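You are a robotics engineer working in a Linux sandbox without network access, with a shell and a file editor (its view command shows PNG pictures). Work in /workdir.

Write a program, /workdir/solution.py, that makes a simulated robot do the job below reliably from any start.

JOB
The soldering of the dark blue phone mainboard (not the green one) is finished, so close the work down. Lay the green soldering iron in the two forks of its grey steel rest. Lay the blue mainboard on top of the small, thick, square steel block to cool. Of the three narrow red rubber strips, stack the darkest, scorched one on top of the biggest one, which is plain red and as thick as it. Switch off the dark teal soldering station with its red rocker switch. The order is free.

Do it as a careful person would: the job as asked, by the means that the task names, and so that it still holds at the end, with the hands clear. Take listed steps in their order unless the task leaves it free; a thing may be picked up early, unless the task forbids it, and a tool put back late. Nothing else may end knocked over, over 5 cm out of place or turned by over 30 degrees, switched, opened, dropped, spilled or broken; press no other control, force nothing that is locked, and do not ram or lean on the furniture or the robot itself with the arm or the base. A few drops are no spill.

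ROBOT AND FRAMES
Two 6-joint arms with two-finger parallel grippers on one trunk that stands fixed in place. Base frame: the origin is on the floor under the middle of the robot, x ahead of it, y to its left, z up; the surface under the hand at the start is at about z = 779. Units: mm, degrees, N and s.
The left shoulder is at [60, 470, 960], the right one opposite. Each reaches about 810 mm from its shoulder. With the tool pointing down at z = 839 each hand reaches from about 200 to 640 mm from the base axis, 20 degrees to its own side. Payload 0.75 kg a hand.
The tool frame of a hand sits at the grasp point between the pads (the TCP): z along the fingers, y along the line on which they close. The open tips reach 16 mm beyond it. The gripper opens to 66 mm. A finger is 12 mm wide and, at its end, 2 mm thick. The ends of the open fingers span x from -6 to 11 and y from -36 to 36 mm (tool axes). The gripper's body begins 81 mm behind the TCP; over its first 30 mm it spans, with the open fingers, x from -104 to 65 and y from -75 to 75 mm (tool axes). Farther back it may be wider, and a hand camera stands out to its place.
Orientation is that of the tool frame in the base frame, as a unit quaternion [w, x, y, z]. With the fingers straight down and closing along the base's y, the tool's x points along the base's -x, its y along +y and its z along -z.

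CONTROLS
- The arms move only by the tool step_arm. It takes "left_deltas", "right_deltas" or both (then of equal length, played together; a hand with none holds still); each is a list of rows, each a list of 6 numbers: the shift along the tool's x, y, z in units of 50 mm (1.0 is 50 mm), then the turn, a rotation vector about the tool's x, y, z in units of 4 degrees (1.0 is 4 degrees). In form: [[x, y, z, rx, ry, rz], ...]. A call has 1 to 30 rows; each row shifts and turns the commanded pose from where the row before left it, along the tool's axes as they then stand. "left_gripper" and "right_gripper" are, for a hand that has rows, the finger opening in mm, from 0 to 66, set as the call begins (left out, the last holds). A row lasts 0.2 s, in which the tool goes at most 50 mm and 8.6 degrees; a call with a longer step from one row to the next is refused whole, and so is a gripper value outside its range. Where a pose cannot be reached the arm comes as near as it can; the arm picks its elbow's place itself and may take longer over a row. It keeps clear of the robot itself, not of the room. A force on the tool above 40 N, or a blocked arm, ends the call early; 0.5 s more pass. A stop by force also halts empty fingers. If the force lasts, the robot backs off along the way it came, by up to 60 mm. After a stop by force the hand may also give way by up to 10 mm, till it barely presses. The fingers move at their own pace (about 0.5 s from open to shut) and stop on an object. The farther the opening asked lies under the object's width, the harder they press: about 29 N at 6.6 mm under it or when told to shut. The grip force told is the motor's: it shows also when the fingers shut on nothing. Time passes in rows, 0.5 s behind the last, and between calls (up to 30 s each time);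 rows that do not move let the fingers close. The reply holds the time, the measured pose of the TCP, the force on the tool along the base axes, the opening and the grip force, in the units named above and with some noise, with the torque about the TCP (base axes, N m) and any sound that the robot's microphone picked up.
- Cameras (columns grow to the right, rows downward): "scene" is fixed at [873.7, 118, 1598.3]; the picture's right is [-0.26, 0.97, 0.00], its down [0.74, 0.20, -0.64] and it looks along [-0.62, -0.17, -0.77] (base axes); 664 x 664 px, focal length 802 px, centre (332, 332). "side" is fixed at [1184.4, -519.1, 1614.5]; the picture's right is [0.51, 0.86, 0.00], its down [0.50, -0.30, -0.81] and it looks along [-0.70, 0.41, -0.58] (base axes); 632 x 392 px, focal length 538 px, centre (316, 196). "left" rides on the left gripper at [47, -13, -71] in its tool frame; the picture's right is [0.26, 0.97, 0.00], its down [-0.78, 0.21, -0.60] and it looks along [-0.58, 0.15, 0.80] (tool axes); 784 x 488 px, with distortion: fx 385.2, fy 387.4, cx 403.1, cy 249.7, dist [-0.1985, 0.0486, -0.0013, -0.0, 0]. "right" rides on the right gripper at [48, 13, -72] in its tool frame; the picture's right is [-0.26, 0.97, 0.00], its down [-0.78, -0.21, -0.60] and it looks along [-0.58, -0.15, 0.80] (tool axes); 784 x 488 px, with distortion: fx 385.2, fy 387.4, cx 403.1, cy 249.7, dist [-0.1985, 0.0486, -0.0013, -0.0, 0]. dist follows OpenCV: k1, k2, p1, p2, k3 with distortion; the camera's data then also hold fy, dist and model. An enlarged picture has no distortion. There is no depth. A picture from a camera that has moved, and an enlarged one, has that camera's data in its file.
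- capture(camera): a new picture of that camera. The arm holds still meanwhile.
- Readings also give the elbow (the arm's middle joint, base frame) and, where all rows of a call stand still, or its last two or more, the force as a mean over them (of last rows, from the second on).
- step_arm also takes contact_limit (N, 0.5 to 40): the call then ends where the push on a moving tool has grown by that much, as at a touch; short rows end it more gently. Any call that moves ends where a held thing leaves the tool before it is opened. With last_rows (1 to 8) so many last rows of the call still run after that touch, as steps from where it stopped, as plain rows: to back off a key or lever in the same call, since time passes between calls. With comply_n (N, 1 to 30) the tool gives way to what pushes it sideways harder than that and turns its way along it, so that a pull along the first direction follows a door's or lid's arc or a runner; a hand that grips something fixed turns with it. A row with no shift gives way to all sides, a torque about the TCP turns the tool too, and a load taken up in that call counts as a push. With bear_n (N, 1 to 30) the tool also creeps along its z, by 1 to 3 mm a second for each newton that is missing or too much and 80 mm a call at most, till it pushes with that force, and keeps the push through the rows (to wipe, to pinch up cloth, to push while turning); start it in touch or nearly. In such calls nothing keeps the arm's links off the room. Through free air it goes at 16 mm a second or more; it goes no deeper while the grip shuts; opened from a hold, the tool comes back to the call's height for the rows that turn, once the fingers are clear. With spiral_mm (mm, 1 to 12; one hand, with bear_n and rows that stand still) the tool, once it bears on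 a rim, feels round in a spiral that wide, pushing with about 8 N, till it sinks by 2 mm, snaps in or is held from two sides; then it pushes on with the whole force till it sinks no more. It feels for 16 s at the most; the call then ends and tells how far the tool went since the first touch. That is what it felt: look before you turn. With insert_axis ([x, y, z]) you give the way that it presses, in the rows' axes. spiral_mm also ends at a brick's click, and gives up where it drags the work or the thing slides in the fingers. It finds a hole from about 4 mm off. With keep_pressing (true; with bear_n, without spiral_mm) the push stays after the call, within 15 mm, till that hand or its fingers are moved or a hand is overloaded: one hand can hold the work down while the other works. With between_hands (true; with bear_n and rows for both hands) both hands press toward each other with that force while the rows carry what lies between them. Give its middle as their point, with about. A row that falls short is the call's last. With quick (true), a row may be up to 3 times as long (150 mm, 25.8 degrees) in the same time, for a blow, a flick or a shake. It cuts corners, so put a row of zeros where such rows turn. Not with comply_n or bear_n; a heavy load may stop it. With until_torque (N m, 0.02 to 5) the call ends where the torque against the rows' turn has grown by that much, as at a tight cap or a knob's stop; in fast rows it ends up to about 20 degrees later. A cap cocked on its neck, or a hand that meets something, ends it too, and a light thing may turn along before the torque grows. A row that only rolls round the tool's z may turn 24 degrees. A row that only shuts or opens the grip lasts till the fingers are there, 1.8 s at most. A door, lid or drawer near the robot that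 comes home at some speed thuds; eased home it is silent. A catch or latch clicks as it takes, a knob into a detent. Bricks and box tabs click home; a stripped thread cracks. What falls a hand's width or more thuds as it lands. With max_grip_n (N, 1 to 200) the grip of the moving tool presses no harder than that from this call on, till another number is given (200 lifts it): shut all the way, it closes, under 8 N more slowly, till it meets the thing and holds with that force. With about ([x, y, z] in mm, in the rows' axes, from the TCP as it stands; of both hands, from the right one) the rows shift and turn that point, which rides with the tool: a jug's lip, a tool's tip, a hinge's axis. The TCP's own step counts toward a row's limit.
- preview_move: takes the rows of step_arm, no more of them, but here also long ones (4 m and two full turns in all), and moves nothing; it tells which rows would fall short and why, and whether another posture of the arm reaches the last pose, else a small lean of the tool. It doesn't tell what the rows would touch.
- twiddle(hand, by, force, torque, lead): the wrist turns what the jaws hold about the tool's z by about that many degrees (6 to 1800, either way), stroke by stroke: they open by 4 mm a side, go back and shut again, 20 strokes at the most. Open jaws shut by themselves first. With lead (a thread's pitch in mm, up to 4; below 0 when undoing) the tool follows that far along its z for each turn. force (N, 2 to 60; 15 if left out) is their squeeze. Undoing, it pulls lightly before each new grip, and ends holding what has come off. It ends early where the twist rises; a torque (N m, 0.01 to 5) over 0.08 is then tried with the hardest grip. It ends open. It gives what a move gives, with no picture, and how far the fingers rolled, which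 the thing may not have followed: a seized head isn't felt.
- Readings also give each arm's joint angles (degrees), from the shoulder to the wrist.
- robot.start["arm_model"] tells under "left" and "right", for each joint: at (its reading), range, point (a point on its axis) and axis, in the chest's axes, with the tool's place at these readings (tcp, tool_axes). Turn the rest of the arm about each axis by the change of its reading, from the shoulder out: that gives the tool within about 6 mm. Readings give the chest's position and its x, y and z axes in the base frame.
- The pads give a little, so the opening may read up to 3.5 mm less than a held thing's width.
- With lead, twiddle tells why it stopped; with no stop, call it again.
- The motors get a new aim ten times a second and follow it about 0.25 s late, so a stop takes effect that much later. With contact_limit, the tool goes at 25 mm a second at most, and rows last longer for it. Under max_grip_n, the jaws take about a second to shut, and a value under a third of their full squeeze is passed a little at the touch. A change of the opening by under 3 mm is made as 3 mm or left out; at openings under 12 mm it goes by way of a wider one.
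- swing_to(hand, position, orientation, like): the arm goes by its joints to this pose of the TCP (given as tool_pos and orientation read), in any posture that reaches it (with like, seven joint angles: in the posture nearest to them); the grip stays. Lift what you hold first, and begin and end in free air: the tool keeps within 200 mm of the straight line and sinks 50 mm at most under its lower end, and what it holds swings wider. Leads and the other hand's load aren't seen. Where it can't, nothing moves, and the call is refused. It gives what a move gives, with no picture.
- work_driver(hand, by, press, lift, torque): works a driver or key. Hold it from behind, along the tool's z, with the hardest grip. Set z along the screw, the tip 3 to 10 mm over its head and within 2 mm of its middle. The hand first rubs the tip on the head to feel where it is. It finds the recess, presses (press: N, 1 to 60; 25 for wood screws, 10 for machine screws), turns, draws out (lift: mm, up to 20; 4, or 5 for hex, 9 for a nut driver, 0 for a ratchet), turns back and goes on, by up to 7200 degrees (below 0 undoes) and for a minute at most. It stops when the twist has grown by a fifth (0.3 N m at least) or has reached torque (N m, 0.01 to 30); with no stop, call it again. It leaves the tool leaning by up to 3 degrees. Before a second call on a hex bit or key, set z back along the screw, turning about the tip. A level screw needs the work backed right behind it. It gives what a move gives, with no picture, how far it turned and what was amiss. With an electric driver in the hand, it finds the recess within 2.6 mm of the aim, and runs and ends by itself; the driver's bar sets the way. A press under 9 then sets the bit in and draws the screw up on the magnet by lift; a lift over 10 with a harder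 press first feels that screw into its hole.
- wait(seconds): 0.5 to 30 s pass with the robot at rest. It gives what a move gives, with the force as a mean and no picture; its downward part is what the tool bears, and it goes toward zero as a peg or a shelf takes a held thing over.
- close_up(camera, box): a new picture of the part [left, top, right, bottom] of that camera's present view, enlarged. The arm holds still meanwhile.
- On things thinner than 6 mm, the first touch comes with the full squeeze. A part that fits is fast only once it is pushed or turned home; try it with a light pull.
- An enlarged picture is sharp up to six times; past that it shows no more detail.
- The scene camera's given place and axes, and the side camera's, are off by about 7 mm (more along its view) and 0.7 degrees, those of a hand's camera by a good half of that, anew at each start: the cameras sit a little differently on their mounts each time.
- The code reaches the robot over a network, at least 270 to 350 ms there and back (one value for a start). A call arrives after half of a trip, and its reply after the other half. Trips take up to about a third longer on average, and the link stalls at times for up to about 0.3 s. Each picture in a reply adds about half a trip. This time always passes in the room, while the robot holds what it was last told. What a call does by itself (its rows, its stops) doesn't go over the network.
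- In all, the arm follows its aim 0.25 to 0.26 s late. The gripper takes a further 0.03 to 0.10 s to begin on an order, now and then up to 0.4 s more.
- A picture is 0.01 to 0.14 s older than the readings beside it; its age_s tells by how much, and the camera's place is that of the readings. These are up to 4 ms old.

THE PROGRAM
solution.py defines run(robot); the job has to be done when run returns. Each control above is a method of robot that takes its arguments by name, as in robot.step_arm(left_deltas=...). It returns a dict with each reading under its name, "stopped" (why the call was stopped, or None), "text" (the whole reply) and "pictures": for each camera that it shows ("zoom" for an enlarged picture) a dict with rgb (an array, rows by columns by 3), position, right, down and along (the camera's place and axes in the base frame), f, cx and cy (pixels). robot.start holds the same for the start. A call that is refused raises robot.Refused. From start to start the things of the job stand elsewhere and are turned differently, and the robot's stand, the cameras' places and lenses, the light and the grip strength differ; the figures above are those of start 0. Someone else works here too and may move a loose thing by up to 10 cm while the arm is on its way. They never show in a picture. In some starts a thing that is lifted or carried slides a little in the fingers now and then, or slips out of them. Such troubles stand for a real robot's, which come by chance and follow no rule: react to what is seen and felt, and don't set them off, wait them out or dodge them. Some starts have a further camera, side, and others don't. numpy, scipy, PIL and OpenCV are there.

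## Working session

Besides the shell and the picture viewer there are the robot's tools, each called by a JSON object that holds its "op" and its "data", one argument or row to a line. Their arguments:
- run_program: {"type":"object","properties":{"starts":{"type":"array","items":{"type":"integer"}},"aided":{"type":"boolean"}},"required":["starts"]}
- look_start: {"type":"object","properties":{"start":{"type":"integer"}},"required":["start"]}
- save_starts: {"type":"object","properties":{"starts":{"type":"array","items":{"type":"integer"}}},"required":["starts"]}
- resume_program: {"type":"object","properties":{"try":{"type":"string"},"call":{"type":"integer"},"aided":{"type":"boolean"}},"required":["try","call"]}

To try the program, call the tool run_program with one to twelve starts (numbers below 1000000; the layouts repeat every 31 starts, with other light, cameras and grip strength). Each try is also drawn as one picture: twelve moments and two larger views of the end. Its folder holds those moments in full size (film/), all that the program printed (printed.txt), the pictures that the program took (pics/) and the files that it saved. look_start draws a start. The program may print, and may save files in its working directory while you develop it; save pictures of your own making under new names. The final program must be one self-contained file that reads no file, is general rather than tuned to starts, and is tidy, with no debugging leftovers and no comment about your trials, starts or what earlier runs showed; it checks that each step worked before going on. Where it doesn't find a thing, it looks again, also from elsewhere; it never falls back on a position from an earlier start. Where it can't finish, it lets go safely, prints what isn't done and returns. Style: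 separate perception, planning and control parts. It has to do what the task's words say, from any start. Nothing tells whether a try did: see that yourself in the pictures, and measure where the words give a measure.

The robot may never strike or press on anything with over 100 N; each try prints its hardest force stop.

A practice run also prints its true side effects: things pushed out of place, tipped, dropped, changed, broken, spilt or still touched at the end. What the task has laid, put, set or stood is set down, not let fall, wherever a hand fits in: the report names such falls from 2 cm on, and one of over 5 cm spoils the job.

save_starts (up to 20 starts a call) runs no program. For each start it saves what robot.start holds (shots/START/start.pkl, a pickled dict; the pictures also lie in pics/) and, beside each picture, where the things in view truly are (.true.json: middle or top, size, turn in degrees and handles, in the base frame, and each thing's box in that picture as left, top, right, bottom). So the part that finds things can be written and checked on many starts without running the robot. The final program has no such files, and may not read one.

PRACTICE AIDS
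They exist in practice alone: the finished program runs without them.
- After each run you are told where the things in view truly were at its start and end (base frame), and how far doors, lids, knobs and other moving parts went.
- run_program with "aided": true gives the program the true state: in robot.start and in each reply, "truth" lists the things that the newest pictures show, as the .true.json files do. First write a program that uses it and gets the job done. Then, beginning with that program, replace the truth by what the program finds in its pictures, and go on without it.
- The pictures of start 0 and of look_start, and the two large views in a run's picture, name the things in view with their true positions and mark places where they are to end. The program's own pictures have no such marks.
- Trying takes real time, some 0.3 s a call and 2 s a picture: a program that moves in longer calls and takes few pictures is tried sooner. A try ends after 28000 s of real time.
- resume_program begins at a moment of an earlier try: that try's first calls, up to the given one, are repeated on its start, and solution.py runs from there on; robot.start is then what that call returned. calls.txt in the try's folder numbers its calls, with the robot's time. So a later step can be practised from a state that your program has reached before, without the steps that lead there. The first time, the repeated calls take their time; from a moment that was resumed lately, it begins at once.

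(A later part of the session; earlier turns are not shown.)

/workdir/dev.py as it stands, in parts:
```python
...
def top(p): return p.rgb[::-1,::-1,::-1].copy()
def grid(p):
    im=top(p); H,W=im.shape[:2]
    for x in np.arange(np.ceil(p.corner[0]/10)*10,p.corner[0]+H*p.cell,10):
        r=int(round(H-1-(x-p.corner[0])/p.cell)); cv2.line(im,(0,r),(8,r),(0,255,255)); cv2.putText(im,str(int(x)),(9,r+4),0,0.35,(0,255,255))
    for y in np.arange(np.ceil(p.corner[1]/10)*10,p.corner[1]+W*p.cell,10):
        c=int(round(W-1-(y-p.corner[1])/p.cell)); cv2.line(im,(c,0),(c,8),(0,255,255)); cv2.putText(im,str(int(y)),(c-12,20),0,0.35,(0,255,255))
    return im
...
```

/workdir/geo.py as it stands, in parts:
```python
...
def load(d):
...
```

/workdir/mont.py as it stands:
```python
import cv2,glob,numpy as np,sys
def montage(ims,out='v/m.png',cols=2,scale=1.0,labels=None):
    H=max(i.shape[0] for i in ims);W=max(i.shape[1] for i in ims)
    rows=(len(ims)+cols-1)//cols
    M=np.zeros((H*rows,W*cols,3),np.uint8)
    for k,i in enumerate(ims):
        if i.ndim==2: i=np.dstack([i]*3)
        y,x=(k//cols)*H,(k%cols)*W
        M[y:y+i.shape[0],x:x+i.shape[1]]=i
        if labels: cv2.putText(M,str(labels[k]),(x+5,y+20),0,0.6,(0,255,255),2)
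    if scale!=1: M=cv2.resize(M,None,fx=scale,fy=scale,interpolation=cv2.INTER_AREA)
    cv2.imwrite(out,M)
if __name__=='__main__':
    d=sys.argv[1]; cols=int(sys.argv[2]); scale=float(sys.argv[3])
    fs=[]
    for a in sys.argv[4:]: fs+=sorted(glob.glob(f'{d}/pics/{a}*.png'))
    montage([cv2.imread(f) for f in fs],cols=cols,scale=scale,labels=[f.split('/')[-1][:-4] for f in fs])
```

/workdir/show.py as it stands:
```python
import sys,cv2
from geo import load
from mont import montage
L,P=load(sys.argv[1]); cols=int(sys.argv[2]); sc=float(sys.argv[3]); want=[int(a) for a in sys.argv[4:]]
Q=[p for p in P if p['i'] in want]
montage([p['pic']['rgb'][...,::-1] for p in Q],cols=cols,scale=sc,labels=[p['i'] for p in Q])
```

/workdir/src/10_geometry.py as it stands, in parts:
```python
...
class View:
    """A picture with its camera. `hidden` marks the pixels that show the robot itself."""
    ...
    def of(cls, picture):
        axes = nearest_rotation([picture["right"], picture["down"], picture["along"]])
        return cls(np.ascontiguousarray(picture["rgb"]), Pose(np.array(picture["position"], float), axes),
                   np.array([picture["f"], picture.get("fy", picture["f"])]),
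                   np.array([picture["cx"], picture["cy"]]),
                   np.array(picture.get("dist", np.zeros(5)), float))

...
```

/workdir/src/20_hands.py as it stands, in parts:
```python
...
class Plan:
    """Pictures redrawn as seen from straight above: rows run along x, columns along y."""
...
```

```bash
cd /workdir && cat runs/008_start0/notes.txt; ls runs/008_start0; cat runs/008_start0/printed.txt | tail -20
```

```text
20 calib left [(104, 119), (108, 121), (109, 134), (83, 105)] [ 1.5  0.2  0.2 -4.1 -1.9  3.6] [ 7.4  3.6  0.9  0.7  0.5 -0.2]
31 calib right [(104, 119), (108, 121), (116, 134), (90, 105), (72, 90), (68, 80), (68, 82), (26, 45)] [-0.4  0.3 -0.3  0.7  1.4 -0.7] [ 4.2 -4.   1.2  0.7  0.5 -0.7]
31   first soldering iron [313.3 -24.2 793.6] yaw -103 tilt 0 score 0.66 shown 1.00 (0.77 0.76 0.99)
31   first iron rest [ 343.5 -155.9  783.1] yaw 90 tilt 0 score 0.46 shown 1.00 (0.72 0.66 0.80)
31   first scorched strip [359.3 124.2 793.4] yaw 88 tilt 0 score 0.75 shown 1.00 (0.86 0.85 0.95)
31   first biggest strip [418.8 223.3 791.6] yaw 176 tilt 0 score 0.69 shown 1.00 (0.85 0.84 0.90)
31   first blue mainboard [324.3 134.2 790.6] yaw 90 tilt 0 score 0.58 shown 1.00 (0.86 0.84 0.74)
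31   first steel block [331.5 215.6 802.2] yaw -0 tilt 0 score 0.73 shown 1.00 (0.88 0.74 0.98)
31   first station's rocker [ 606.1 -121.9  833.4] yaw 0 tilt 0 score 0.50 shown 1.00 (0.84 0.76 0.69)
31   grip Grip(hand='right', hold=array([ 0. ,  0. , -8.5]), facing=-1, lean=0) [0. 0. 0. 0.]
33   confirm soldering iron [314.3 -22.2 794.6] yaw 79 tilt 0 score 0.72 shown 1.00 (0.81 0.82 1.00)
33   grip Grip(hand='right', hold=array([10. ,  0. , -8.5]), facing=1, lean=0) [0.8 1.7 0.6 0.6]
36   confirm soldering iron [314.9 -19.4 788.3] yaw 79 tilt 5 score 0.62 shown 1.00 (0.87 0.52 1.00)
36   confirm soldering iron [314.8 -20.1 787.3] yaw 79 tilt 5 score 0.95 shown 0.77 (0.96 0.97 1.00)
36   placed [136.4  28.9 -21.8  11.    5.3]
41   down [-2.1  0.  -6.1 -0.2  0.5 -0.1]
42   confirm soldering iron [314.8 -19.  788. ] yaw 79 tilt 5 score 0.91 shown 0.75 (0.93 0.96 1.00)
43   shut 10.6 29.1
47   held soldering iron [ 345.2 -110.4  834.2] yaw 88 tilt 8 score 0.97 shown 0.69 (0.98 0.99 1.00)
47   hold [12.3  2.1 -1.5] 10.6
47   peek iron rest [ 345.6 -154.6  782.8] yaw 91 tilt 0 score 0.12 shown 0.39 (0.64 0.57 0.26)
47   confirm iron rest [ 345.6 -154.6  782.8] yaw 91 tilt 0 score 0.12 shown 0.39 (0.64 0.57 0.26)
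51   put [ 1.4 -0.3 -6.1 -0.  -0.   0.3] 10.6
53 TROUBLE the iron rest is not where it was
62   search iron rest [ 343.4 -156.1  783.5] yaw 89 tilt 0 score 0.49 shown 1.00 (0.79 0.64 0.80)
62   grip Grip(hand='right', hold=array([ 0. ,  0. , -8.5]), facing=1, lean=0) [0. 0. 0. 0.]
65   confirm soldering iron [312.  -22.1 787.7] yaw -103 tilt 11 score 0.79 shown 1.00 (0.87 0.86 1.00)
65   grip Grip(hand='right', hold=array([-10. ,   0. ,  -8.5]), facing=-1, lean=0) [1.2 0.9 2.3 1.9]
67   confirm soldering iron [313.1 -21.9 787.8] yaw -100 tilt 9 score 0.76 shown 1.00 (0.86 0.85 0.98)
67   confirm soldering iron [313.3 -22.4 787.1] yaw -101 tilt 9 score 0.96 shown 0.74 (0.97 0.99 1.00)
67   placed [133.9  31.6 -22.7   9.9   9.5]
72   down [ 0.5 -1.3 -5.6 -0.3  0.  -0.2]
73   confirm soldering iron [313.3 -21.9 787.2] yaw -100 tilt 10 score 0.96 shown 0.75 (0.97 0.98 1.00)
74   shut 10.6 29.0
75 STOP stopped in row 12 (right hand): the held thing left the tool; the commanded pose is now the measured one []
75 TROUBLE the right arm stopped short: stopped in row 12 (right hand): the held thing left the tool; the commanded pose is now the measured one
85   search soldering iron [312.1 -21.8 789.7] yaw 78 tilt 4 score 0.82 shown 1.00 (0.87 0.90 1.00)
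85   grip Grip(hand='right', hold=array([ 0. ,  0. , -8.5]), facing=1, lean=0) [0. 0. 0. 0.]
88   confirm soldering iron [314.1 -18.3 785.2] yaw 79 tilt 10 score 0.79 shown 1.00 (0.87 0.85 1.00)
88   grip Grip(hand='right', hold=array([10. ,  0. , -8.5]), facing=1, lean=0) [1.  2.1 0.7 0.6]
90   confirm soldering iron [314.8 -18.7 788.1] yaw 78 tilt 6 score 0.83 shown 1.00 (0.87 0.93 0.99)
90   confirm soldering iron [315.2 -18.6 787.6] yaw 78 tilt 6 score 0.94 shown 0.76 (0.95 0.97 1.00)
90   placed [137.2  29.9 -22.4  11.    6.4]
96   down [-1.   1.2 -5.4  0.2  0.1  0.1]
97   confirm soldering iron [316.2 -18.8 787.7] yaw 78 tilt 6 score 0.91 shown 0.77 (0.93 0.96 1.00)
98   shut 10.6 28.6
102   held soldering iron [ 344.1 -108.3  837.2] yaw 91 tilt 6 score 0.98 shown 0.63 (0.99 0.99 1.00)
102   hold [ 9.5 -0.2 -3.7] 10.6
102   peek iron rest [ 344.4 -155.1  783.5] yaw 89 tilt 0 score 0.12 shown 0.39 (0.60 0.63 0.26)
104   held soldering iron [ 343.8 -155.8  836.3] yaw 90 tilt 6 score 0.99 shown 0.64 (1.00 0.99 1.00)
104   hold [ 9.3  0.2 -3.6] 10.6
106   put [ 0.3  0.2  1.7 -0.1 -0.1  0.1] 10.6
111   confirm soldering iron [ 342.9 -158.7  812.3] yaw 90 tilt 0 score 0.61 shown 1.00 (0.74 0.72 1.00)
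111   confirm soldering iron [ 343.5 -155.7  806.6] yaw 89 tilt 2 score 0.51 shown 1.00 (0.82 0.38 1.00)
111   placed [ 0.4 -0.1 -3.9  0.6  2.2]
113   marks [[ 602.9 -120.3  833.4]
 [ 608.7 -120.5  833.4]]
113 glow 0.7026259245144892
113   lit True
115   marks [[ 603.8 -119.4  833.4]
 [ 609.8 -119.9  833.4]]
115   ring [ 601.3 -120.4  835.8] 0.44246798207905835
119   press 3 [-0.4 -1.  -0.3 -0.3  0.5 -0.1] 
120   press 7 [-0.4 -1.   1.1 -0.3  0.5 -0.1] 
121   press 11 [-0.9 -1.4  3.8 -0.4  0.6 -0.1] click
124   marks [[ 599.7 -119.6  833.4]
 [ 608.3 -119.4  833.4]]
124 glow 0.2822324676842163
124   grip Grip(hand='left', hold=array([-33. ,   0. ,  -6.5]), facing=1, lean=0) [5.6 5.6 5.6 3.4 5.6 0.  5.6]
129   confirm scorched strip [361.6 128.6 797.9] yaw 89 tilt 0 score 0.64 shown 1.00 (0.81 0.82 0.88)
129   grip Grip(hand='left', hold=array([11. ,  0. , -6.5]), facing=-1, lean=0) [1.8 1.9 1.7 1.6 1.5 0.9 1.8]
131   confirm scorched strip [361.6 128.9 797.6] yaw 89 tilt 4 score 0.59 shown 1.00 (0.81 0.76 0.85)
131   confirm scorched strip [361.7 127.9 796.4] yaw 89 tilt 4 score 0.64 shown 1.00 (0.84 0.81 0.86)
131   placed [50.3 98.3 -2.  87.   3.8]
134   down [ 0.8  0.  -0.2  0.   0.1 -0.2]
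135   confirm scorched strip [362.5 128.6 797.4] yaw 89 tilt 4 score 0.65 shown 1.00 (0.84 0.77 0.91)
136   shut 29.3 12.2
139   held scorched strip [395.  177.7 828.5] yaw 176 tilt 3 score 0.70 shown 0.93 (0.89 0.74 0.93)
139   hold [12.  -0.1 -2.5] 24.3
139   peek biggest strip [416.5 223.9 791.7] yaw 175 tilt 0 score 0.69 shown 0.36 (0.93 0.86 0.81)
139   confirm biggest strip [416.5 223.9 791.7] yaw 175 tilt 0 score 0.69 shown 0.36 (0.93 0.86 0.81)
141   held scorched strip [415.8 223.5 832.9] yaw 176 tilt 3 score 0.73 shown 0.94 (0.90 0.78 0.93)
141   hold [12.1 -0.6 -2.9] 24.3
143   put [-1.  -0.5  1.9  0.1  0.   0. ] 24.3
148   confirm scorched strip [414.9 226.5 799.7] yaw 175 tilt 6 score 0.78 shown 1.00 (0.92 0.90 0.90)
148   confirm scorched strip [414.  226.4 803.4] yaw 176 tilt 3 score 0.63 shown 1.00 (0.83 0.71 0.91)
148   placed [ 2.7 -2.3  3.7  0.6  3.1]
148   grip Grip(hand='left', hold=array([ 0,  0, -5]), facing=-1, lean=0) [0. 0. 0. 0. 0.]
150   confirm blue mainboard [323.7 139.6 790.3] yaw 87 tilt 0 score 0.67 shown 1.00 (0.97 0.97 0.71)
150   grip Grip(hand='left', hold=array([ 0,  0, -5]), facing=-1, lean=0) [0.5 0.5 0.8 0.6 1.1]
152   confirm blue mainboard [323.5 138.5 789.4] yaw 88 tilt 1 score 0.67 shown 1.00 (0.93 0.93 0.75)
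152   confirm blue mainboard [323.2 138.3 790.5] yaw 87 tilt 1 score 0.71 shown 1.00 (0.97 0.97 0.74)
152   placed [ -8.  -77.1 -14.7   2.2   1. ]
157   down [ 0.4  0.3 -3.6  0.1 -0.   0.1]
158   confirm blue mainboard [323.4 138.5 790.5] yaw 88 tilt 1 score 0.62 shown 1.00 (0.98 0.98 0.64)
159   shut 40.6 14.5
161 STOP stopped in row 6 (left hand): the held thing left the tool; the commanded pose is now the measured one []
161 TROUBLE the left arm stopped short: stopped in row 6 (left hand): the held thing left the tool; the commanded pose is now the measured one
170   search blue mainboard [304.5 166.9 790.1] yaw -93 tilt 0 score 0.37 shown 1.00 (0.68 0.53 0.75)
170   grip Grip(hand='left', hold=array([ 0,  0, -5]), facing=1, lean=0) [0. 0. 0. 0. 0.]
173   confirm blue mainboard [302.1 166.5 791.5] yaw 90 tilt 0 score 0.53 shown 1.00 (0.94 0.89 0.61)
173   grip Grip(hand='left', hold=array([ 0,  0, -5]), facing=-1, lean=0) [0.1 0.3 0.2 0.4 1.3]
175   confirm blue mainboard [302.  166.8 792.1] yaw 90 tilt 1 score 0.58 shown 1.00 (0.95 0.94 0.63)
175   confirm blue mainboard [301.8 166.7 792. ] yaw 90 tilt 1 score 0.58 shown 1.00 (0.97 0.97 0.61)
175   placed [-29.5 -48.8 -12.1   0.4   1. ]
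181   down [ 0.1 -0.7 -0.8  0.1 -0.  -0.1]
182   confirm blue mainboard [301.6 166.2 791.1] yaw 91 tilt 1 score 0.53 shown 1.00 (0.97 0.95 0.56)
183   shut 40.6 13.3
186   held blue mainboard [270.6 212.8 825.4] yaw 90 tilt 2 score 0.35 shown 0.97 (0.90 0.74 0.45)
186   hold [ 1.8 -0.8 -4.3] 40.6
186   peek steel block [331.5 219.2 802.1] yaw -2 tilt 0 score 0.75 shown 0.86 (0.96 0.94 0.81)
186   confirm steel block [331.5 219.2 802.1] yaw -2 tilt 0 score 0.75 shown 0.86 (0.96 0.94 0.81)
188   held blue mainboard [330.1 220.3 825.1] yaw 90 tilt 2 score 0.43 shown 0.97 (0.98 0.98 0.44)
188   hold [ 0.8 -1.1 -5.1] 40.6
191   put [ 1.   0.7 -1.1 -0.   0.1  0. ] 40.6
196   confirm blue mainboard [332.9 217.8 806.2] yaw 90 tilt 0 score 0.49 shown 1.00 (0.85 0.83 0.64)
196   confirm blue mainboard [331.6 218.1 805.5] yaw 90 tilt 2 score 0.42 shown 1.00 (0.78 0.75 0.63)
196   placed [ 0.1 -1.1  1.4  2.4  1.6]
199   final soldering iron [ 342.  -159.4  807.6] yaw 88 tilt 2 score 0.70 shown 1.00 (0.79 0.82 1.00)
200   final scorched strip [413.9 226.3 801.8] yaw 175 tilt 3 score 0.24 shown 1.00 (0.63 0.06 0.87)
201   final blue mainboard [335.  217.1 804.7] yaw 91 tilt 2 score 0.43 shown 1.00 (0.79 0.67 0.68)
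201   grip Grip(hand='left', hold=array([ 0. ,  0. , -6.5]), facing=-1, lean=0) [0. 0. 0. 0. 0. 0. 0.]
204   confirm scorched strip [415.  226.1 801.9] yaw 175 tilt 6 score 0.78 shown 1.00 (0.92 0.90 0.91)
204   grip Grip(hand='left', hold=array([ 0. ,  0. , -6.5]), facing=-1, lean=0) [1.6 1.5 1.8 1.3 1.9 1.2 2.1]
206   confirm scorched strip [413.7 226.5 806.5] yaw 175 tilt 1 score 0.65 shown 1.00 (0.85 0.83 0.85)
206   confirm scorched strip [413.2 224.6 806.5] yaw 175 tilt 1 score 0.76 shown 0.94 (0.92 0.90 0.88)
206   placed [ 3.  -2.4  6.8  0.2  1.1]
209   down [ 1.2  0.1  0.9  0.2 -0.2  0.2]
210   confirm scorched strip [416.6 226.2 805.1] yaw 175 tilt 1 score 0.58 shown 1.00 (0.83 0.75 0.83)
211   shut 0.0 9.2
212 TROUBLE the fingers missed the scorched strip
213   grip Grip(hand='left', hold=array([ 0.,  0., -8.]), facing=-1, lean=0) [0. 0. 0. 0. 0. 0. 0.]
215   confirm scorched strip [417.  225.1 801. ] yaw 175 tilt 6 score 0.78 shown 1.00 (0.91 0.91 0.91)
215   grip Grip(hand='left', hold=array([ 0.,  0., -8.]), facing=-1, lean=0) [1.7 1.6 1.8 1.5 2.  1.3 2.2]
217   confirm scorched strip [416.  224.8 804.1] yaw 175 tilt 2 score 0.70 shown 1.00 (0.85 0.90 0.88)
217   confirm scorched strip [415.7 224.3 804.4] yaw 175 tilt 2 score 0.73 shown 0.97 (0.89 0.88 0.88)
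217   placed [ 0.5 -0.9  4.4  0.3  1.6]
calls.txt
film
film.png
log.pkl
notes.txt
pics
printed.txt
seen.pkl
solution.py
Trouble: the iron rest is not where it was
Trouble: the right arm stopped short: stopped in row 12 (right hand): the held thing left the tool; the commanded pose is now the measured one
Trouble: the left arm stopped short: stopped in row 6 (left hand): the held thing left the tool; the commanded pose is now the measured one
Trouble: the fingers missed the scorched strip
All done.
```

```bash
cd /workdir && cat > tr.py <<'E'
import sys,numpy as np
from geo import load
L,P=load(sys.argv[1]); pat=sys.argv[2:]
last={}
for i,(n,k,r) in enumerate(L):
    for t in r.get('truth') or []:
        nm=t['name']
        if pat and not any(p in nm for p in pat): continue
        s={a:b for a,b in t.items() if a not in('name','box','boxes','picture')}
        key=str({a:(np.round(b).tolist() if isinstance(b,(list,float)) and not isinstance(b and b[0] if isinstance(b,list) else b,(dict,str)) else b) for a,b in s.items()})
        if last.get(nm)!=key:
            print(i,n,nm,s); last[nm]=key
E
python3 tr.py runs/008_start0 camera; python3 - <<'E'
from geo import load
L,P=load('/workdir/runs/008_start0')
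for t in L[0][2]['truth']: print(t)
E
```

```text
140 step_arm camera bracket {'centre': [506.0, 201.0, 784.0], 'size': [34.0, 26.0, 1.0], 'yaw': -92.0, 'tilt': 0, 'foot_top_z': [783.0, 784.0]}
{'name': 'soldering iron', 'centre': [321.0, 3.0, 795.0], 'size': [179.0, 15.0, 15.0], 'yaw': -101.0, 'tilt': 6, 'foot_top_z': [784.0, 805.0]}
{'name': 'iron rest', 'top': [347.0, -155.0, 804.0], 'size': [200.0, 24.0], 'yaw': -90.0}
{'name': 'blue phone mainboard', 'centre': [324.0, 135.0, 790.0], 'size': [63.0, 45.0, 4.0], 'yaw': -90.0, 'tilt': 0, 'foot_top_z': [788.0, 792.0]}
{'name': 'steel bench block', 'centre': [331.0, 217.0, 793.0], 'size': [40.0, 40.0, 20.0], 'yaw': -90.0, 'tilt': 0, 'foot_top_z': [783.0, 803.0]}
{'name': 'scorched rubber block', 'centre': [361.0, 125.0, 792.0], 'size': [100.0, 28.0, 8.0], 'yaw': -90.0, 'tilt': 0, 'foot_top_z': [788.0, 796.0]}
{'name': 'long rubber block', 'centre': [417.0, 225.0, 787.0], 'size': [106.0, 35.0, 7.0], 'yaw': 0.0, 'tilt': 0, 'foot_top_z': [783.0, 790.0]}
{'name': 'soldering station switch', 'centre': [606.0, -118.0, 830.0], 'handles': [[607.0, -118.0, 834.0]], 'moves': 'turns', 'axis': [0.0, 1.0, 0.0], 'pivot': [606.0, -118.0, 828.0], 'now': 12.0, 'shut_open': [-12.0, 12.0]}
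{'name': 'iron rest', 'centre': [347.0, -155.0, 800.0], 'size': [50.0, 130.0, 40.0], 'yaw': 0.0, 'tilt': 0, 'foot_top_z': [780.0, 820.0]}
{'name': 'wide rubber offcut', 'centre': [390.0, -54.0, 785.0], 'size': [92.0, 28.0, 5.0], 'yaw': 0.0, 'tilt': 0, 'foot_top_z': [783.0, 788.0]}
{'name': 'flat file', 'centre': [412.0, -52.0, 789.0], 'size': [128.0, 16.0, 2.0], 'yaw': -83.0, 'tilt': 0, 'foot_top_z': [788.0, 790.0]}
{'name': 'tin heat shield', 'centre': [392.0, 23.0, 788.0], 'size': [45.0, 45.0, 1.0], 'yaw': -90.0, 'tilt': 0, 'foot_top_z': [788.0, 789.0]}
{'name': 'tweezers arm', 'centre': [411.0, 23.0, 793.0], 'moves': 'turns', 'axis': [-0.15, -0.1, -0.98], 'pivot': [446.0, -18.0, 792.0], 'now': -0.0, 'shut_open': [0.0, 5.0]}
{'name': 'curved tweezers', 'centre': [413.0, 32.0, 792.0], 'size': [120.0, 4.0, 8.0], 'yaw': -55.0, 'tilt': 10, 'foot_top_z': [787.0, 797.0]}
{'name': 'black key flex', 'centre': [441.0, -50.0, 783.0], 'size': [20.0, 5.0, 1.0], 'yaw': -94.0, 'tilt': 0, 'foot_top_z': [783.0, 784.0]}
{'name': 'red soldering pad', 'centre': [372.0, 70.0, 785.0], 'size': [224.0, 166.0, 5.0], 'yaw': -92.0, 'tilt': 0, 'foot_top_z': [783.0, 788.0]}
{'name': 'charging board', 'centre': [353.0, 264.0, 781.0], 'size': [40.0, 19.0, 3.0], 'yaw': -28.0, 'tilt': 0, 'foot_top_z': [780.0, 783.0]}
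```

View /workdir/start0/pics/000_scene.png

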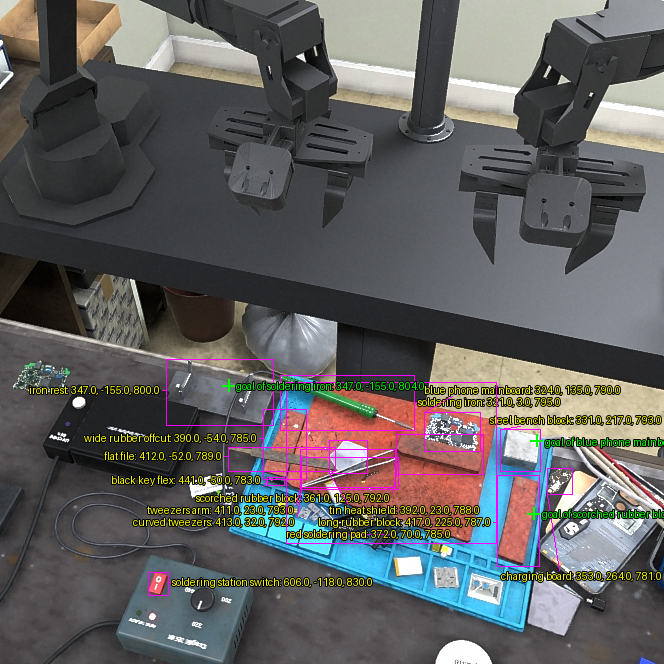

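```bash
cd /workdir && python3 - <<'E'
import pickle,glob,json
names={}
for d in sorted(glob.glob('runs/*/log.pkl')):
    L=pickle.load(open(d,'rb'))
    for i,(n,k,r) in enumerate(L):
        for t in r.get('truth') or []:
            if t['name'] not in names: names[t['name']]=(d,i,t)
for k,v in names.items(): print(k,v[0][5:16],v[1],v[2].get('centre'),v[2].get('size'),v[2].get('foot_top_z'))
E
grep -rl "camera bit" --include=*.json --include=*.txt . | head; ls runs
```

```text
soldering iron 003_start0/ 0 [321.0, 3.0, 795.0] [179.0, 15.0, 15.0] [784.0, 805.0]
iron rest 003_start0/ 0 None [200.0, 24.0] None
blue phone mainboard 003_start0/ 0 [324.0, 135.0, 790.0] [63.0, 45.0, 4.0] [788.0, 792.0]
steel bench block 003_start0/ 0 [331.0, 217.0, 793.0] [40.0, 40.0, 20.0] [783.0, 803.0]
scorched rubber block 003_start0/ 0 [361.0, 125.0, 792.0] [100.0, 28.0, 8.0] [788.0, 796.0]
long rubber block 003_start0/ 0 [417.0, 225.0, 787.0] [106.0, 35.0, 7.0] [783.0, 790.0]
soldering station switch 003_start0/ 0 [606.0, -118.0, 830.0] None None
wide rubber offcut 003_start0/ 0 [390.0, -54.0, 785.0] [92.0, 28.0, 5.0] [783.0, 788.0]
flat file 003_start0/ 0 [412.0, -52.0, 789.0] [128.0, 16.0, 2.0] [788.0, 790.0]
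tin heat shield 003_start0/ 0 [392.0, 23.0, 788.0] [45.0, 45.0, 1.0] [788.0, 789.0]
tweezers arm 003_start0/ 0 [411.0, 23.0, 793.0] None None
curved tweezers 003_start0/ 0 [413.0, 32.0, 792.0] [120.0, 4.0, 8.0] [787.0, 797.0]
black key flex 003_start0/ 0 [441.0, -50.0, 783.0] [20.0, 5.0, 1.0] [783.0, 784.0]
red soldering pad 003_start0/ 0 [372.0, 70.0, 785.0] [224.0, 166.0, 5.0] [783.0, 788.0]
charging board 003_start0/ 0 [353.0, 264.0, 781.0] [40.0, 19.0, 3.0] [780.0, 783.0]
tiny screw 003_start0/ 1 [372.0, -30.0, 789.0] [4.0, 3.0, 3.0] [788.0, 791.0]
glue crumb 003_start0/ 1 [416.0, 8.0, 789.0] [3.0, 4.0, 1.0] [788.0, 789.0]
curing box lid 003_start0/ 4 [434.0, -221.0, 815.0] None None
paper warranty label 003_start0/ 4 [466.0, -124.0, 784.0] None None
UV curing box 003_start0/ 4 [435.0, -239.0, 795.0] [158.0, 92.0, 30.0] [780.0, 810.0]
curing box button 003_start0/ 4 [417.0, -302.0, 811.0] None None
spare part pack 003_start0/ 4 [481.0, -105.0, 782.0] [51.0, 39.0, 4.0] [780.0, 784.0]
key flex strip 003_start0/ 8 [408.0, 53.0, 788.0] [27.0, 9.0, 1.0] [788.0, 789.0]
small lithium cell 003_start0/ 8 [441.0, 19.0, 790.0] [29.0, 12.0, 4.0] [788.0, 792.0]
temperature dial 003_start0/ 12 [614.0, -67.0, 839.0] None None
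soldering station 003_start0/ 12 [620.0, -85.0, 804.0] [110.0, 85.0, 48.0] [780.0, 828.0]
soldering iron cord 003_start0/ 12 [498.0, -173.0, 784.0] None None
right mat lid 003_start0/ 12 [495.0, -58.0, 788.0] None None
middle mat lid 003_start0/ 12 [497.0, -21.0, 788.0] None None
soldering station cord 003_start0/ 12 [674.0, -181.0, 799.0] None None
taped microphone 003_start0/ 12 [470.0, -34.0, 785.0] [8.0, 6.0, 4.0] [783.0, 787.0]
silicone work mat 003_start0/ 13 [414.0, 84.0, 784.0] [336.0, 241.0, 7.0] [780.0, 787.0]
green phone mainboard 004_start0/ 17 [375.0, -380.0, 782.0] [63.0, 45.0, 4.0] [780.0, 784.0]
fume fan 004_start0/ 17 [570.0, -380.0, 842.0] [120.0, 85.0, 124.0] [780.0, 904.0]
heating plate dial 004_start0/ 17 [355.0, -515.0, 836.0] None None
earpiece speaker 004_start0/ 20 [457.0, 106.0, 789.0] [11.0, 6.0, 2.0] [787.0, 790.0]
taped sensor 004_start0/ 20 [475.0, 142.0, 785.0] [8.0, 10.0, 4.0] [783.0, 787.0]
plastic pry stick 004_start0/ 22 [477.0, 93.0, 790.0] [28.0, 6.0, 6.0] [787.0, 794.0]
loudspeaker module 004_start0/ 24 [396.0, 296.0, 785.0] [72.0, 26.0, 4.0] [782.0, 787.0]
earbud cell 004_start0/ 24 [475.0, 154.0, 785.0] [11.0, 9.0, 5.0] [783.0, 788.0]
white ear tip 004_start0/ 24 [482.0, 152.0, 789.0] [7.0, 7.0, 4.0] [786.0, 792.0]
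camera bracket 004_start0/ 24 [506.0, 201.0, 784.0] [34.0, 26.0, 1.0] [783.0, 784.0]
copper heat spreader 004_start0/ 24 [388.0, 307.0, 780.0] [100.0, 87.0, 1.0] [780.0, 781.0]
broken display piece 004_start0/ 24 [498.0, 275.0, 781.0] [72.0, 55.0, 3.0] [780.0, 783.0]
phone back cover 004_start0/ 24 [398.0, 319.0, 784.0] [80.0, 159.0, 7.0] [780.0, 789.0]
heating plate switch 005_start0/ 1 [357.0, -582.0, 827.0] None None
white supply lead 005_start0/ 1 [401.0, 380.0, 844.0] None None
tan supply lead 005_start0/ 2 [415.0, 378.0, 845.0] None None
beige supply lead 005_start0/ 2 [409.0, 388.0, 840.0] None None
red supply lead 005_start0/ 2 [388.0, 390.0, 832.0] None None
earbud case lid 005_start0/ 2 [368.0, 416.0, 823.0] None None
earbud charging case 005_start0/ 2 [368.0, 416.0, 808.0] [48.0, 56.0, 14.0] [801.0, 815.0]
charger switch 005_start0/ 2 [540.0, 575.0, 987.0] None None
blue phone 005_start0/ 2 [388.0, 427.0, 797.0] [76.0, 168.0, 9.0] [791.0, 802.0]
connector bracket 005_start0/ 10 [461.0, -34.0, 784.0] [11.0, 5.0, 2.0] [783.0, 784.0]
fan rotor 005_start0/ 28 [585.0, -380.0, 847.0] None None
curing box cord 005_start0/ 28 [607.0, -289.0, 792.0] None None
fume fan cord 005_start0/ 33 [671.0, -377.0, 799.0] None None
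opened neckband module 005_start0/ 38 [478.0, 66.0, 791.0] [67.0, 46.0, 8.0] [787.0, 796.0]
large shield can 005_start0/ 54 [505.0, 159.0, 784.0] [26.0, 22.0, 2.0] [783.0, 785.0]
black jack adapter 005_start1/ 58 [442.0, 264.0, 783.0] [19.0, 11.0, 7.0] [780.0, 787.0]
screen heating plate 005_start16 35 [400.0, -540.0, 806.0] [125.0, 250.0, 53.0] [780.0, 833.0]
soldering station plug 005_start2/ 32 [707.0, -195.0, 810.0] [34.0, 38.0, 43.0] [788.0, 831.0]
square lithium cell 005_start7/ 59 [453.0, 69.0, 785.0] [26.0, 20.0, 5.0] [783.0, 788.0]
green antenna board 006_start0/ 2 [287.0, 486.0, 782.0] [25.0, 11.0, 1.0] [781.0, 782.0]
sponge 006_start0/ 2 [375.0, 770.0, 792.0] None None
cut piece of backlight plate 006_start0/ 2 [312.0, 470.0, 780.0] [81.0, 59.0, 1.0] [780.0, 781.0]
lid 006_start0/ 2 [360.0, 940.0, 923.0] [30.0, 30.0, 16.0] [915.0, 931.0]
charging port 008_start0/ 17 [464.0, 2.0, 785.0] [14.0, 7.0, 3.0] [783.0, 787.0]
amber tape wad 008_start0/ 112 [473.0, -20.0, 785.0] [13.0, 8.0, 4.0] [783.0, 787.0]
003_start0
004_start0
005_start0
005_start1
005_start16
005_start2
005_start27
005_start7
006_start0
007_start0
008_start0
```

```bash
cd /workdir && cat > dif.py <<'E'
from dev import *
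L,P=load(sys.argv[1])
S=[p for p in P if p['cam']=='scene' and p['zoom']]
groups=[]
for p in S:
    if groups and p['i']==groups[-1][-1]['i']+1: groups[-1].append(p)
    else: groups.append([p])
print([[p['i'] for p in g] for g in groups])
pl=[Plan.of([View.of(p['pic']) for p in g],[250,540,-200,320],786,0.6) for g in groups]
ims=[]
for k in map(int,sys.argv[2:]):
    d=np.abs(cv2.GaussianBlur(pl[k].rgb,(0,0),1).astype(int)-cv2.GaussianBlur(pl[0].rgb,(0,0),1)).max(2)*pl[k].seen
    ims.append(grid(pl[k])); ims.append(cv2.cvtColor(np.uint8(np.clip(d*4,0,255))[::-1,::-1].copy(),cv2.COLOR_GRAY2BGR))
montage(ims,cols=2,scale=1)
E
python3 dif.py runs/008_start0 2 3 4
```

```text
[[6, 7, 8, 9, 10, 11], [57, 58, 59, 60, 61, 62], [80, 81, 82, 83, 84, 85], [165, 166, 167, 168, 169, 170], [199, 200, 201]]
```

View /workdir/v/m.png

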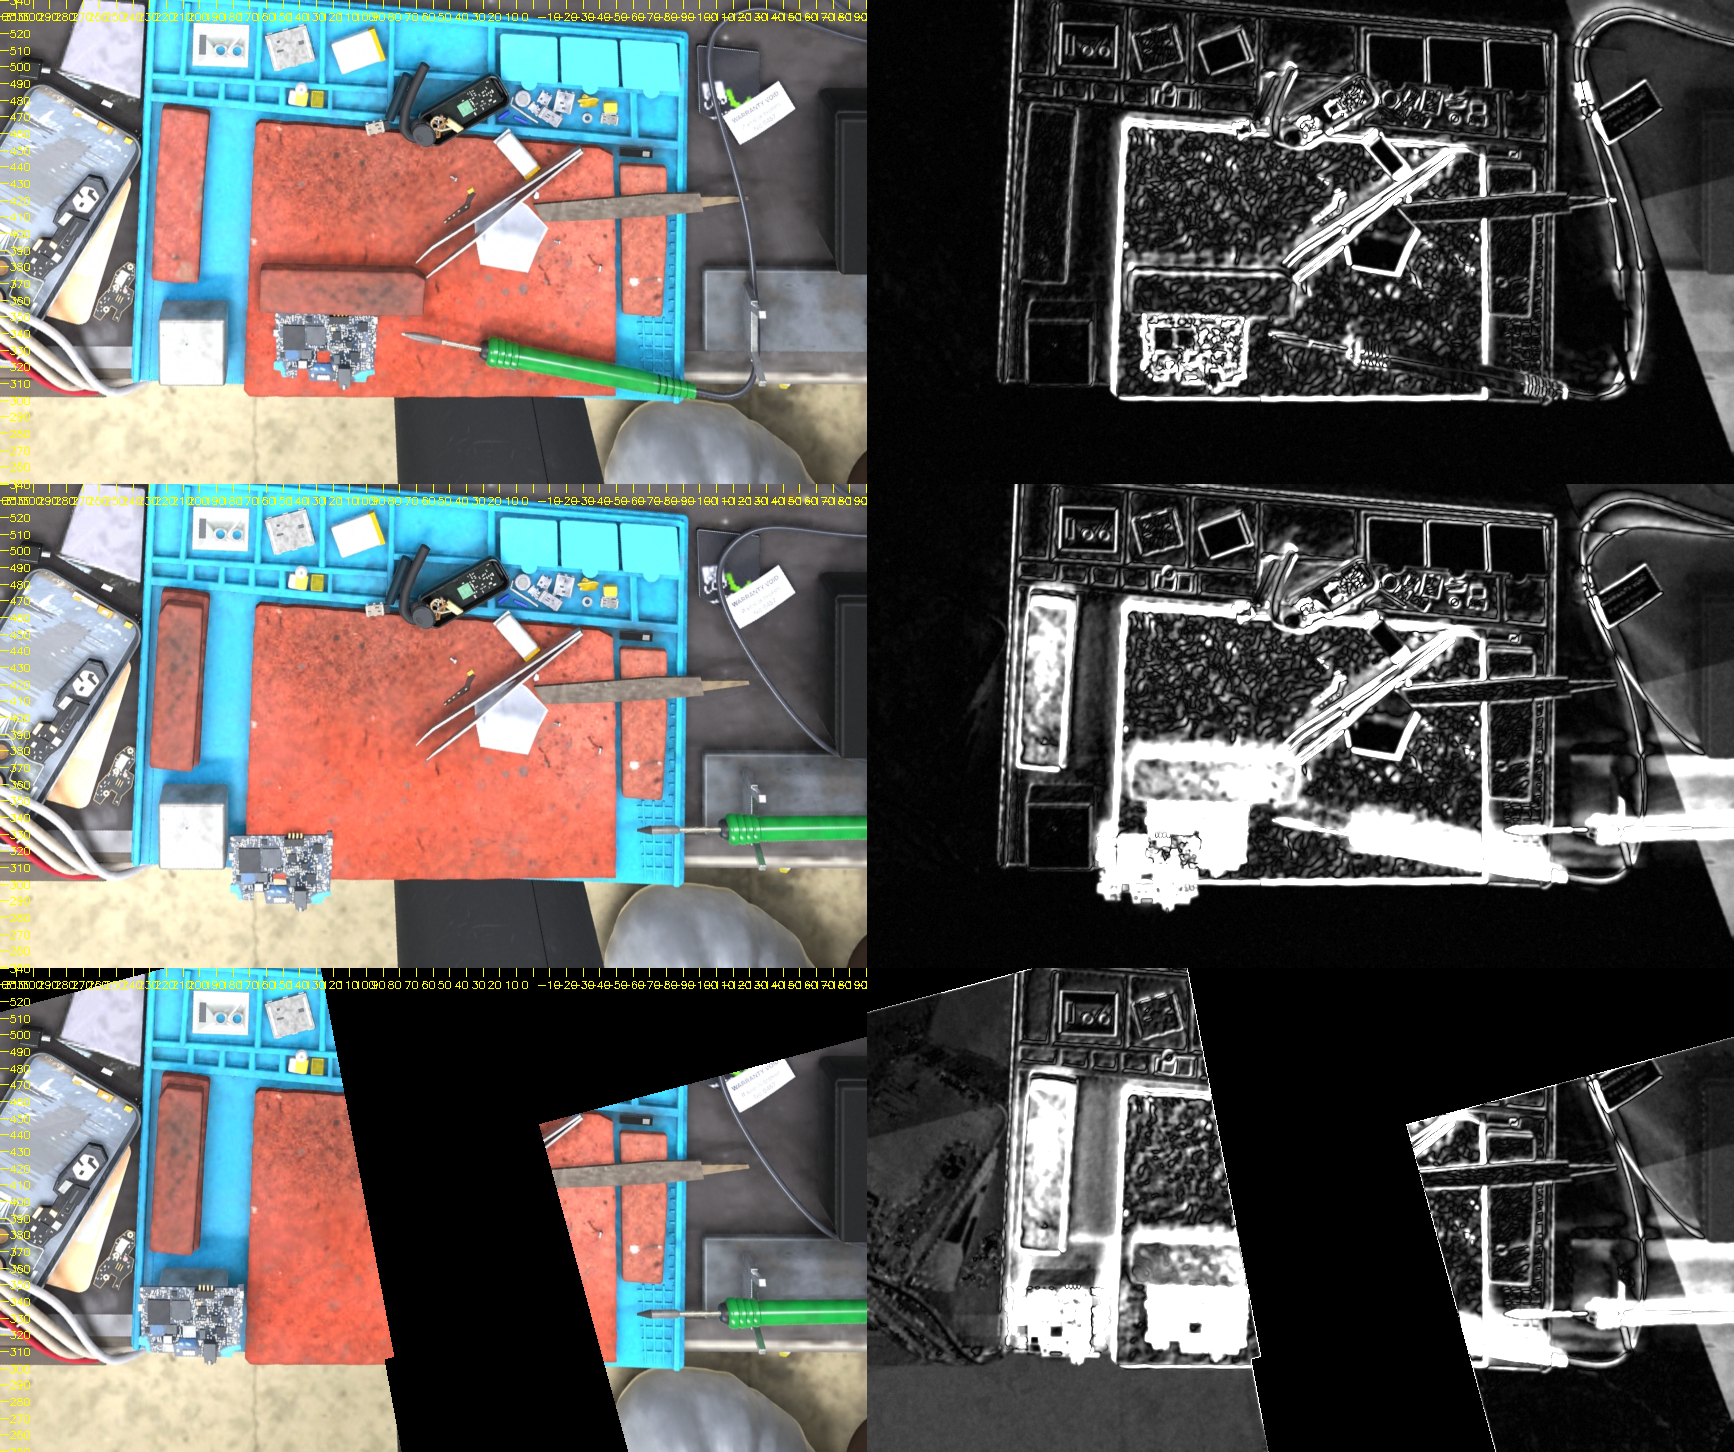

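```bash
cd /workdir && cat > dif2.py <<'E'
from dev import *
L,P=load(sys.argv[1])
S=[p for p in P if p['cam']=='scene' and p['zoom']]
groups=[]
for p in S:
    if groups and p['i']==groups[-1][-1]['i']+1: groups[-1].append(p)
    else: groups.append([p])
A=[float(a) for a in sys.argv[2:6]]
pl=[Plan.of([View.of(p['pic']) for p in g],A,786,0.25) for g in groups]
montage([top(p) for p in pl[:4]],cols=1,scale=1)
E
python3 dif2.py runs/008_start0 435 500 -100 170
```

```text
(no output)
```

View /workdir/v/m.png

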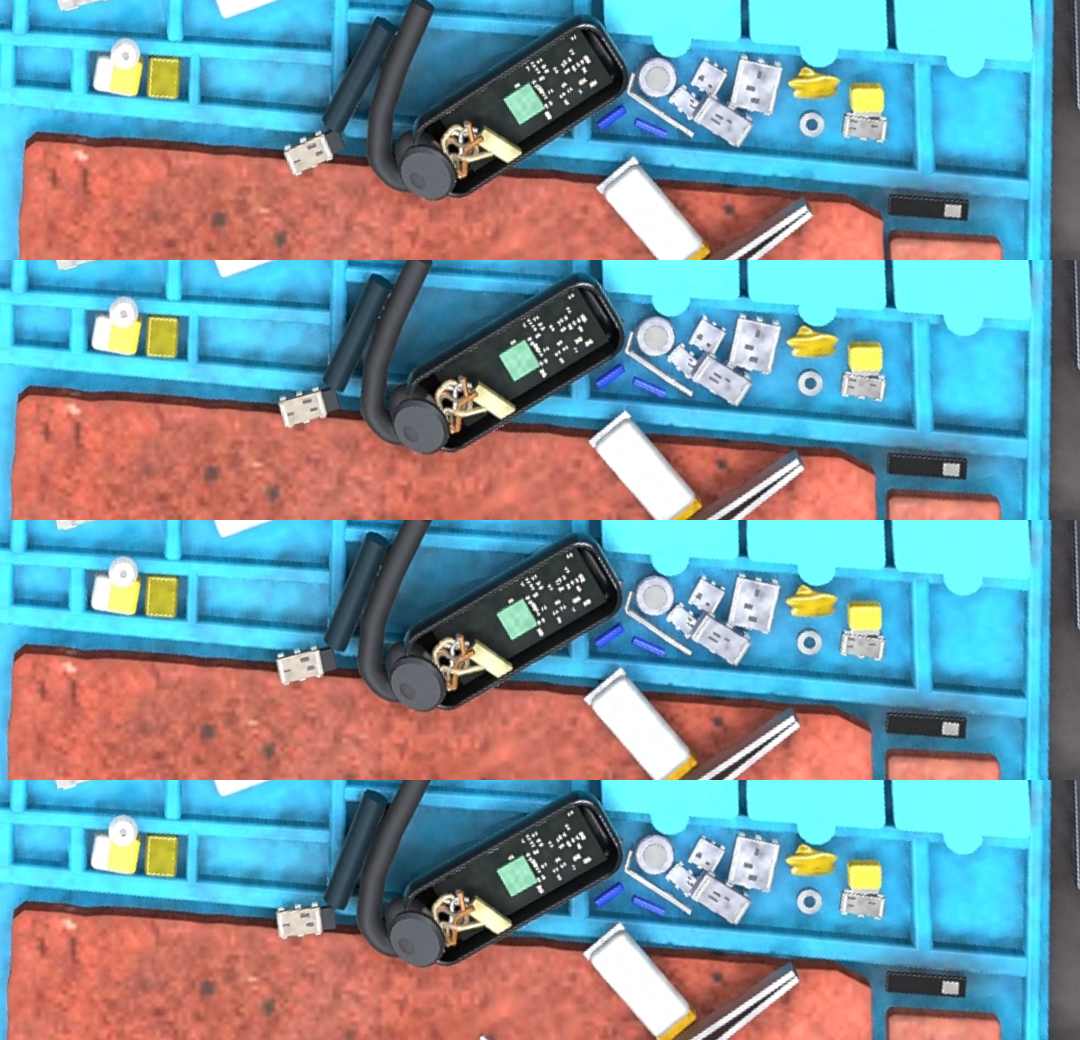

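```bash
cd /workdir && for r in 007 008; do echo $r; python3 tr.py runs/${r}_start0 "red sold" "silicone" | cut -c1-150; done; python3 tr.py runs/008_start0 "soldering iron" | grep -v cord| cut -c1-170 | head -40
```

```text
007
0 start red soldering pad {'centre': [372.0, 70.0, 785.0], 'size': [224.0, 166.0, 5.0], 'yaw': -92.0, 'tilt': 0, 'foot_top_z': [783.0, 788.0]}
57 step_arm silicone work mat {'centre': [414.0, 84.0, 784.0], 'size': [336.0, 241.0, 7.0], 'yaw': -92.0, 'tilt': 0, 'foot_top_z': [780.0, 787.0]}
84 step_arm silicone work mat {'centre': [415.0, 84.0, 784.0], 'size': [336.0, 241.0, 7.0], 'yaw': -92.0, 'tilt': 0, 'foot_top_z': [780.0, 787.0]}
89 step_arm red soldering pad {'centre': [373.0, 70.0, 785.0], 'size': [224.0, 166.0, 5.0], 'yaw': -92.0, 'tilt': 0, 'foot_top_z': [783.0, 788.0]}
008
0 start red soldering pad {'centre': [372.0, 70.0, 785.0], 'size': [224.0, 166.0, 5.0], 'yaw': -92.0, 'tilt': 0, 'foot_top_z': [783.0, 788.0]}
12 step_arm silicone work mat {'centre': [414.0, 84.0, 784.0], 'size': [336.0, 241.0, 7.0], 'yaw': -92.0, 'tilt': 0, 'foot_top_z': [780.0, 787.0]}
43 step_arm red soldering pad {'centre': [373.0, 71.0, 785.0], 'size': [224.0, 166.0, 5.0], 'yaw': -92.0, 'tilt': 0, 'foot_top_z': [783.0, 788.0]}
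51 step_arm red soldering pad {'centre': [373.0, 72.0, 785.0], 'size': [224.0, 166.0, 5.0], 'yaw': -92.0, 'tilt': 0, 'foot_top_z': [783.0, 788.0]}
52 step_arm red soldering pad {'centre': [374.0, 72.0, 785.0], 'size': [224.0, 166.0, 5.0], 'yaw': -92.0, 'tilt': 0, 'foot_top_z': [783.0, 788.0]}
74 step_arm red soldering pad {'centre': [374.0, 73.0, 785.0], 'size': [224.0, 166.0, 5.0], 'yaw': -92.0, 'tilt': 0, 'foot_top_z': [783.0, 788.0]}
99 step_arm red soldering pad {'centre': [375.0, 73.0, 785.0], 'size': [224.0, 166.0, 5.0], 'yaw': -92.0, 'tilt': 0, 'foot_top_z': [783.0, 788.0]}
127 step_arm silicone work mat {'centre': [415.0, 85.0, 784.0], 'size': [336.0, 241.0, 7.0], 'yaw': -92.0, 'tilt': 0, 'foot_top_z': [780.0, 787.0]}
159 step_arm silicone work mat {'centre': [415.0, 84.0, 784.0], 'size': [336.0, 241.0, 7.0], 'yaw': -92.0, 'tilt': 0, 'foot_top_z': [780.0, 787.0]}
184 step_arm red soldering pad {'centre': [374.0, 73.0, 785.0], 'size': [224.0, 166.0, 5.0], 'yaw': -92.0, 'tilt': 0, 'foot_top_z': [783.0, 788.0]}
191 step_arm red soldering pad {'centre': [375.0, 73.0, 785.0], 'size': [224.0, 166.0, 5.0], 'yaw': -92.0, 'tilt': 0, 'foot_top_z': [783.0, 788.0]}
0 start soldering iron {'centre': [321.0, 3.0, 795.0], 'size': [179.0, 15.0, 15.0], 'yaw': -101.0, 'tilt': 6, 'foot_top_z': [784.0, 805.0]}
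41 step_arm soldering iron {'centre': [321.0, 3.0, 794.0], 'size': [179.0, 15.0, 15.0], 'yaw': -101.0, 'tilt': 6, 'foot_top_z': [784.0, 805.0]}
43 step_arm soldering iron {'centre': [317.0, 5.0, 795.0], 'size': [179.0, 15.0, 15.0], 'yaw': -100.0, 'tilt': 11, 'foot_top_z': [783.0, 806.0]}
44 step_arm soldering iron {'centre': [320.0, 4.0, 839.0], 'size': [179.0, 15.0, 15.0], 'yaw': -100.0, 'tilt': 11, 'foot_top_z': [829.0, 850.0]}
45 step_arm soldering iron {'centre': [346.0, -33.0, 840.0], 'size': [179.0, 15.0, 15.0], 'yaw': -90.0, 'tilt': 11, 'foot_top_z': [829.0, 852.0]}
46 step_arm soldering iron {'centre': [345.0, -87.0, 842.0], 'size': [179.0, 15.0, 15.0], 'yaw': -90.0, 'tilt': 11, 'foot_top_z': [830.0, 853.0]}
47 capture soldering iron {'centre': [346.0, -87.0, 842.0], 'size': [179.0, 15.0, 15.0], 'yaw': -90.0, 'tilt': 11, 'foot_top_z': [830.0, 853.0]}
48 step_arm soldering iron {'centre': [322.0, 2.0, 845.0], 'size': [179.0, 15.0, 15.0], 'yaw': -101.0, 'tilt': 11, 'foot_top_z': [834.0, 856.0]}
49 step_arm soldering iron {'centre': [321.0, 1.0, 842.0], 'size': [179.0, 15.0, 15.0], 'yaw': -101.0, 'tilt': 11, 'foot_top_z': [831.0, 853.0]}
50 step_arm soldering iron {'centre': [319.0, 1.0, 795.0], 'size': [179.0, 15.0, 15.0], 'yaw': -101.0, 'tilt': 11, 'foot_top_z': [784.0, 805.0]}
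51 step_arm soldering iron {'centre': [319.0, 2.0, 794.0], 'size': [179.0, 15.0, 15.0], 'yaw': -101.0, 'tilt': 11, 'foot_top_z': [783.0, 806.0]}
52 step_arm soldering iron {'centre': [319.0, 3.0, 795.0], 'size': [179.0, 15.0, 15.0], 'yaw': -101.0, 'tilt': 19, 'foot_top_z': [783.0, 806.0]}
74 step_arm soldering iron {'centre': [320.0, 4.0, 794.0], 'size': [179.0, 15.0, 15.0], 'yaw': -101.0, 'tilt': 19, 'foot_top_z': [783.0, 806.0]}
75 step_arm soldering iron {'centre': [321.0, 5.0, 795.0], 'size': [179.0, 15.0, 15.0], 'yaw': -102.0, 'tilt': 22, 'foot_top_z': [783.0, 807.0]}
76 step_arm soldering iron {'centre': [321.0, 5.0, 795.0], 'size': [179.0, 15.0, 15.0], 'yaw': -102.0, 'tilt': 19, 'foot_top_z': [783.0, 806.0]}
98 step_arm soldering iron {'centre': [322.0, 6.0, 794.0], 'size': [179.0, 15.0, 15.0], 'yaw': -102.0, 'tilt': 20, 'foot_top_z': [783.0, 806.0]}
99 step_arm soldering iron {'centre': [323.0, 5.0, 841.0], 'size': [179.0, 15.0, 15.0], 'yaw': -101.0, 'tilt': 19, 'foot_top_z': [829.0, 853.0]}
100 step_arm soldering iron {'centre': [346.0, -29.0, 842.0], 'size': [179.0, 15.0, 15.0], 'yaw': -90.0, 'tilt': 19, 'foot_top_z': [829.0, 855.0]}
101 step_arm soldering iron {'centre': [346.0, -84.0, 843.0], 'size': [179.0, 15.0, 15.0], 'yaw': -90.0, 'tilt': 19, 'foot_top_z': [829.0, 856.0]}
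102 capture soldering iron {'centre': [346.0, -85.0, 843.0], 'size': [179.0, 15.0, 15.0], 'yaw': -90.0, 'tilt': 19, 'foot_top_z': [829.0, 856.0]}
103 step_arm soldering iron {'centre': [345.0, -132.0, 842.0], 'size': [179.0, 15.0, 15.0], 'yaw': -90.0, 'tilt': 19, 'foot_top_z': [829.0, 855.0]}
105 step_arm soldering iron {'centre': [346.0, -133.0, 823.0], 'size': [179.0, 15.0, 15.0], 'yaw': -90.0, 'tilt': 19, 'foot_top_z': [810.0, 836.0]}
106 step_arm soldering iron {'centre': [345.0, -133.0, 813.0], 'size': [179.0, 15.0, 15.0], 'yaw': -90.0, 'tilt': 19, 'foot_top_z': [800.0, 826.0]}
```

```bash
cd /workdir && python3 show.py runs/008_start0 3 0.8 33 36 42 47 104 109
```

```text
(no output)
```

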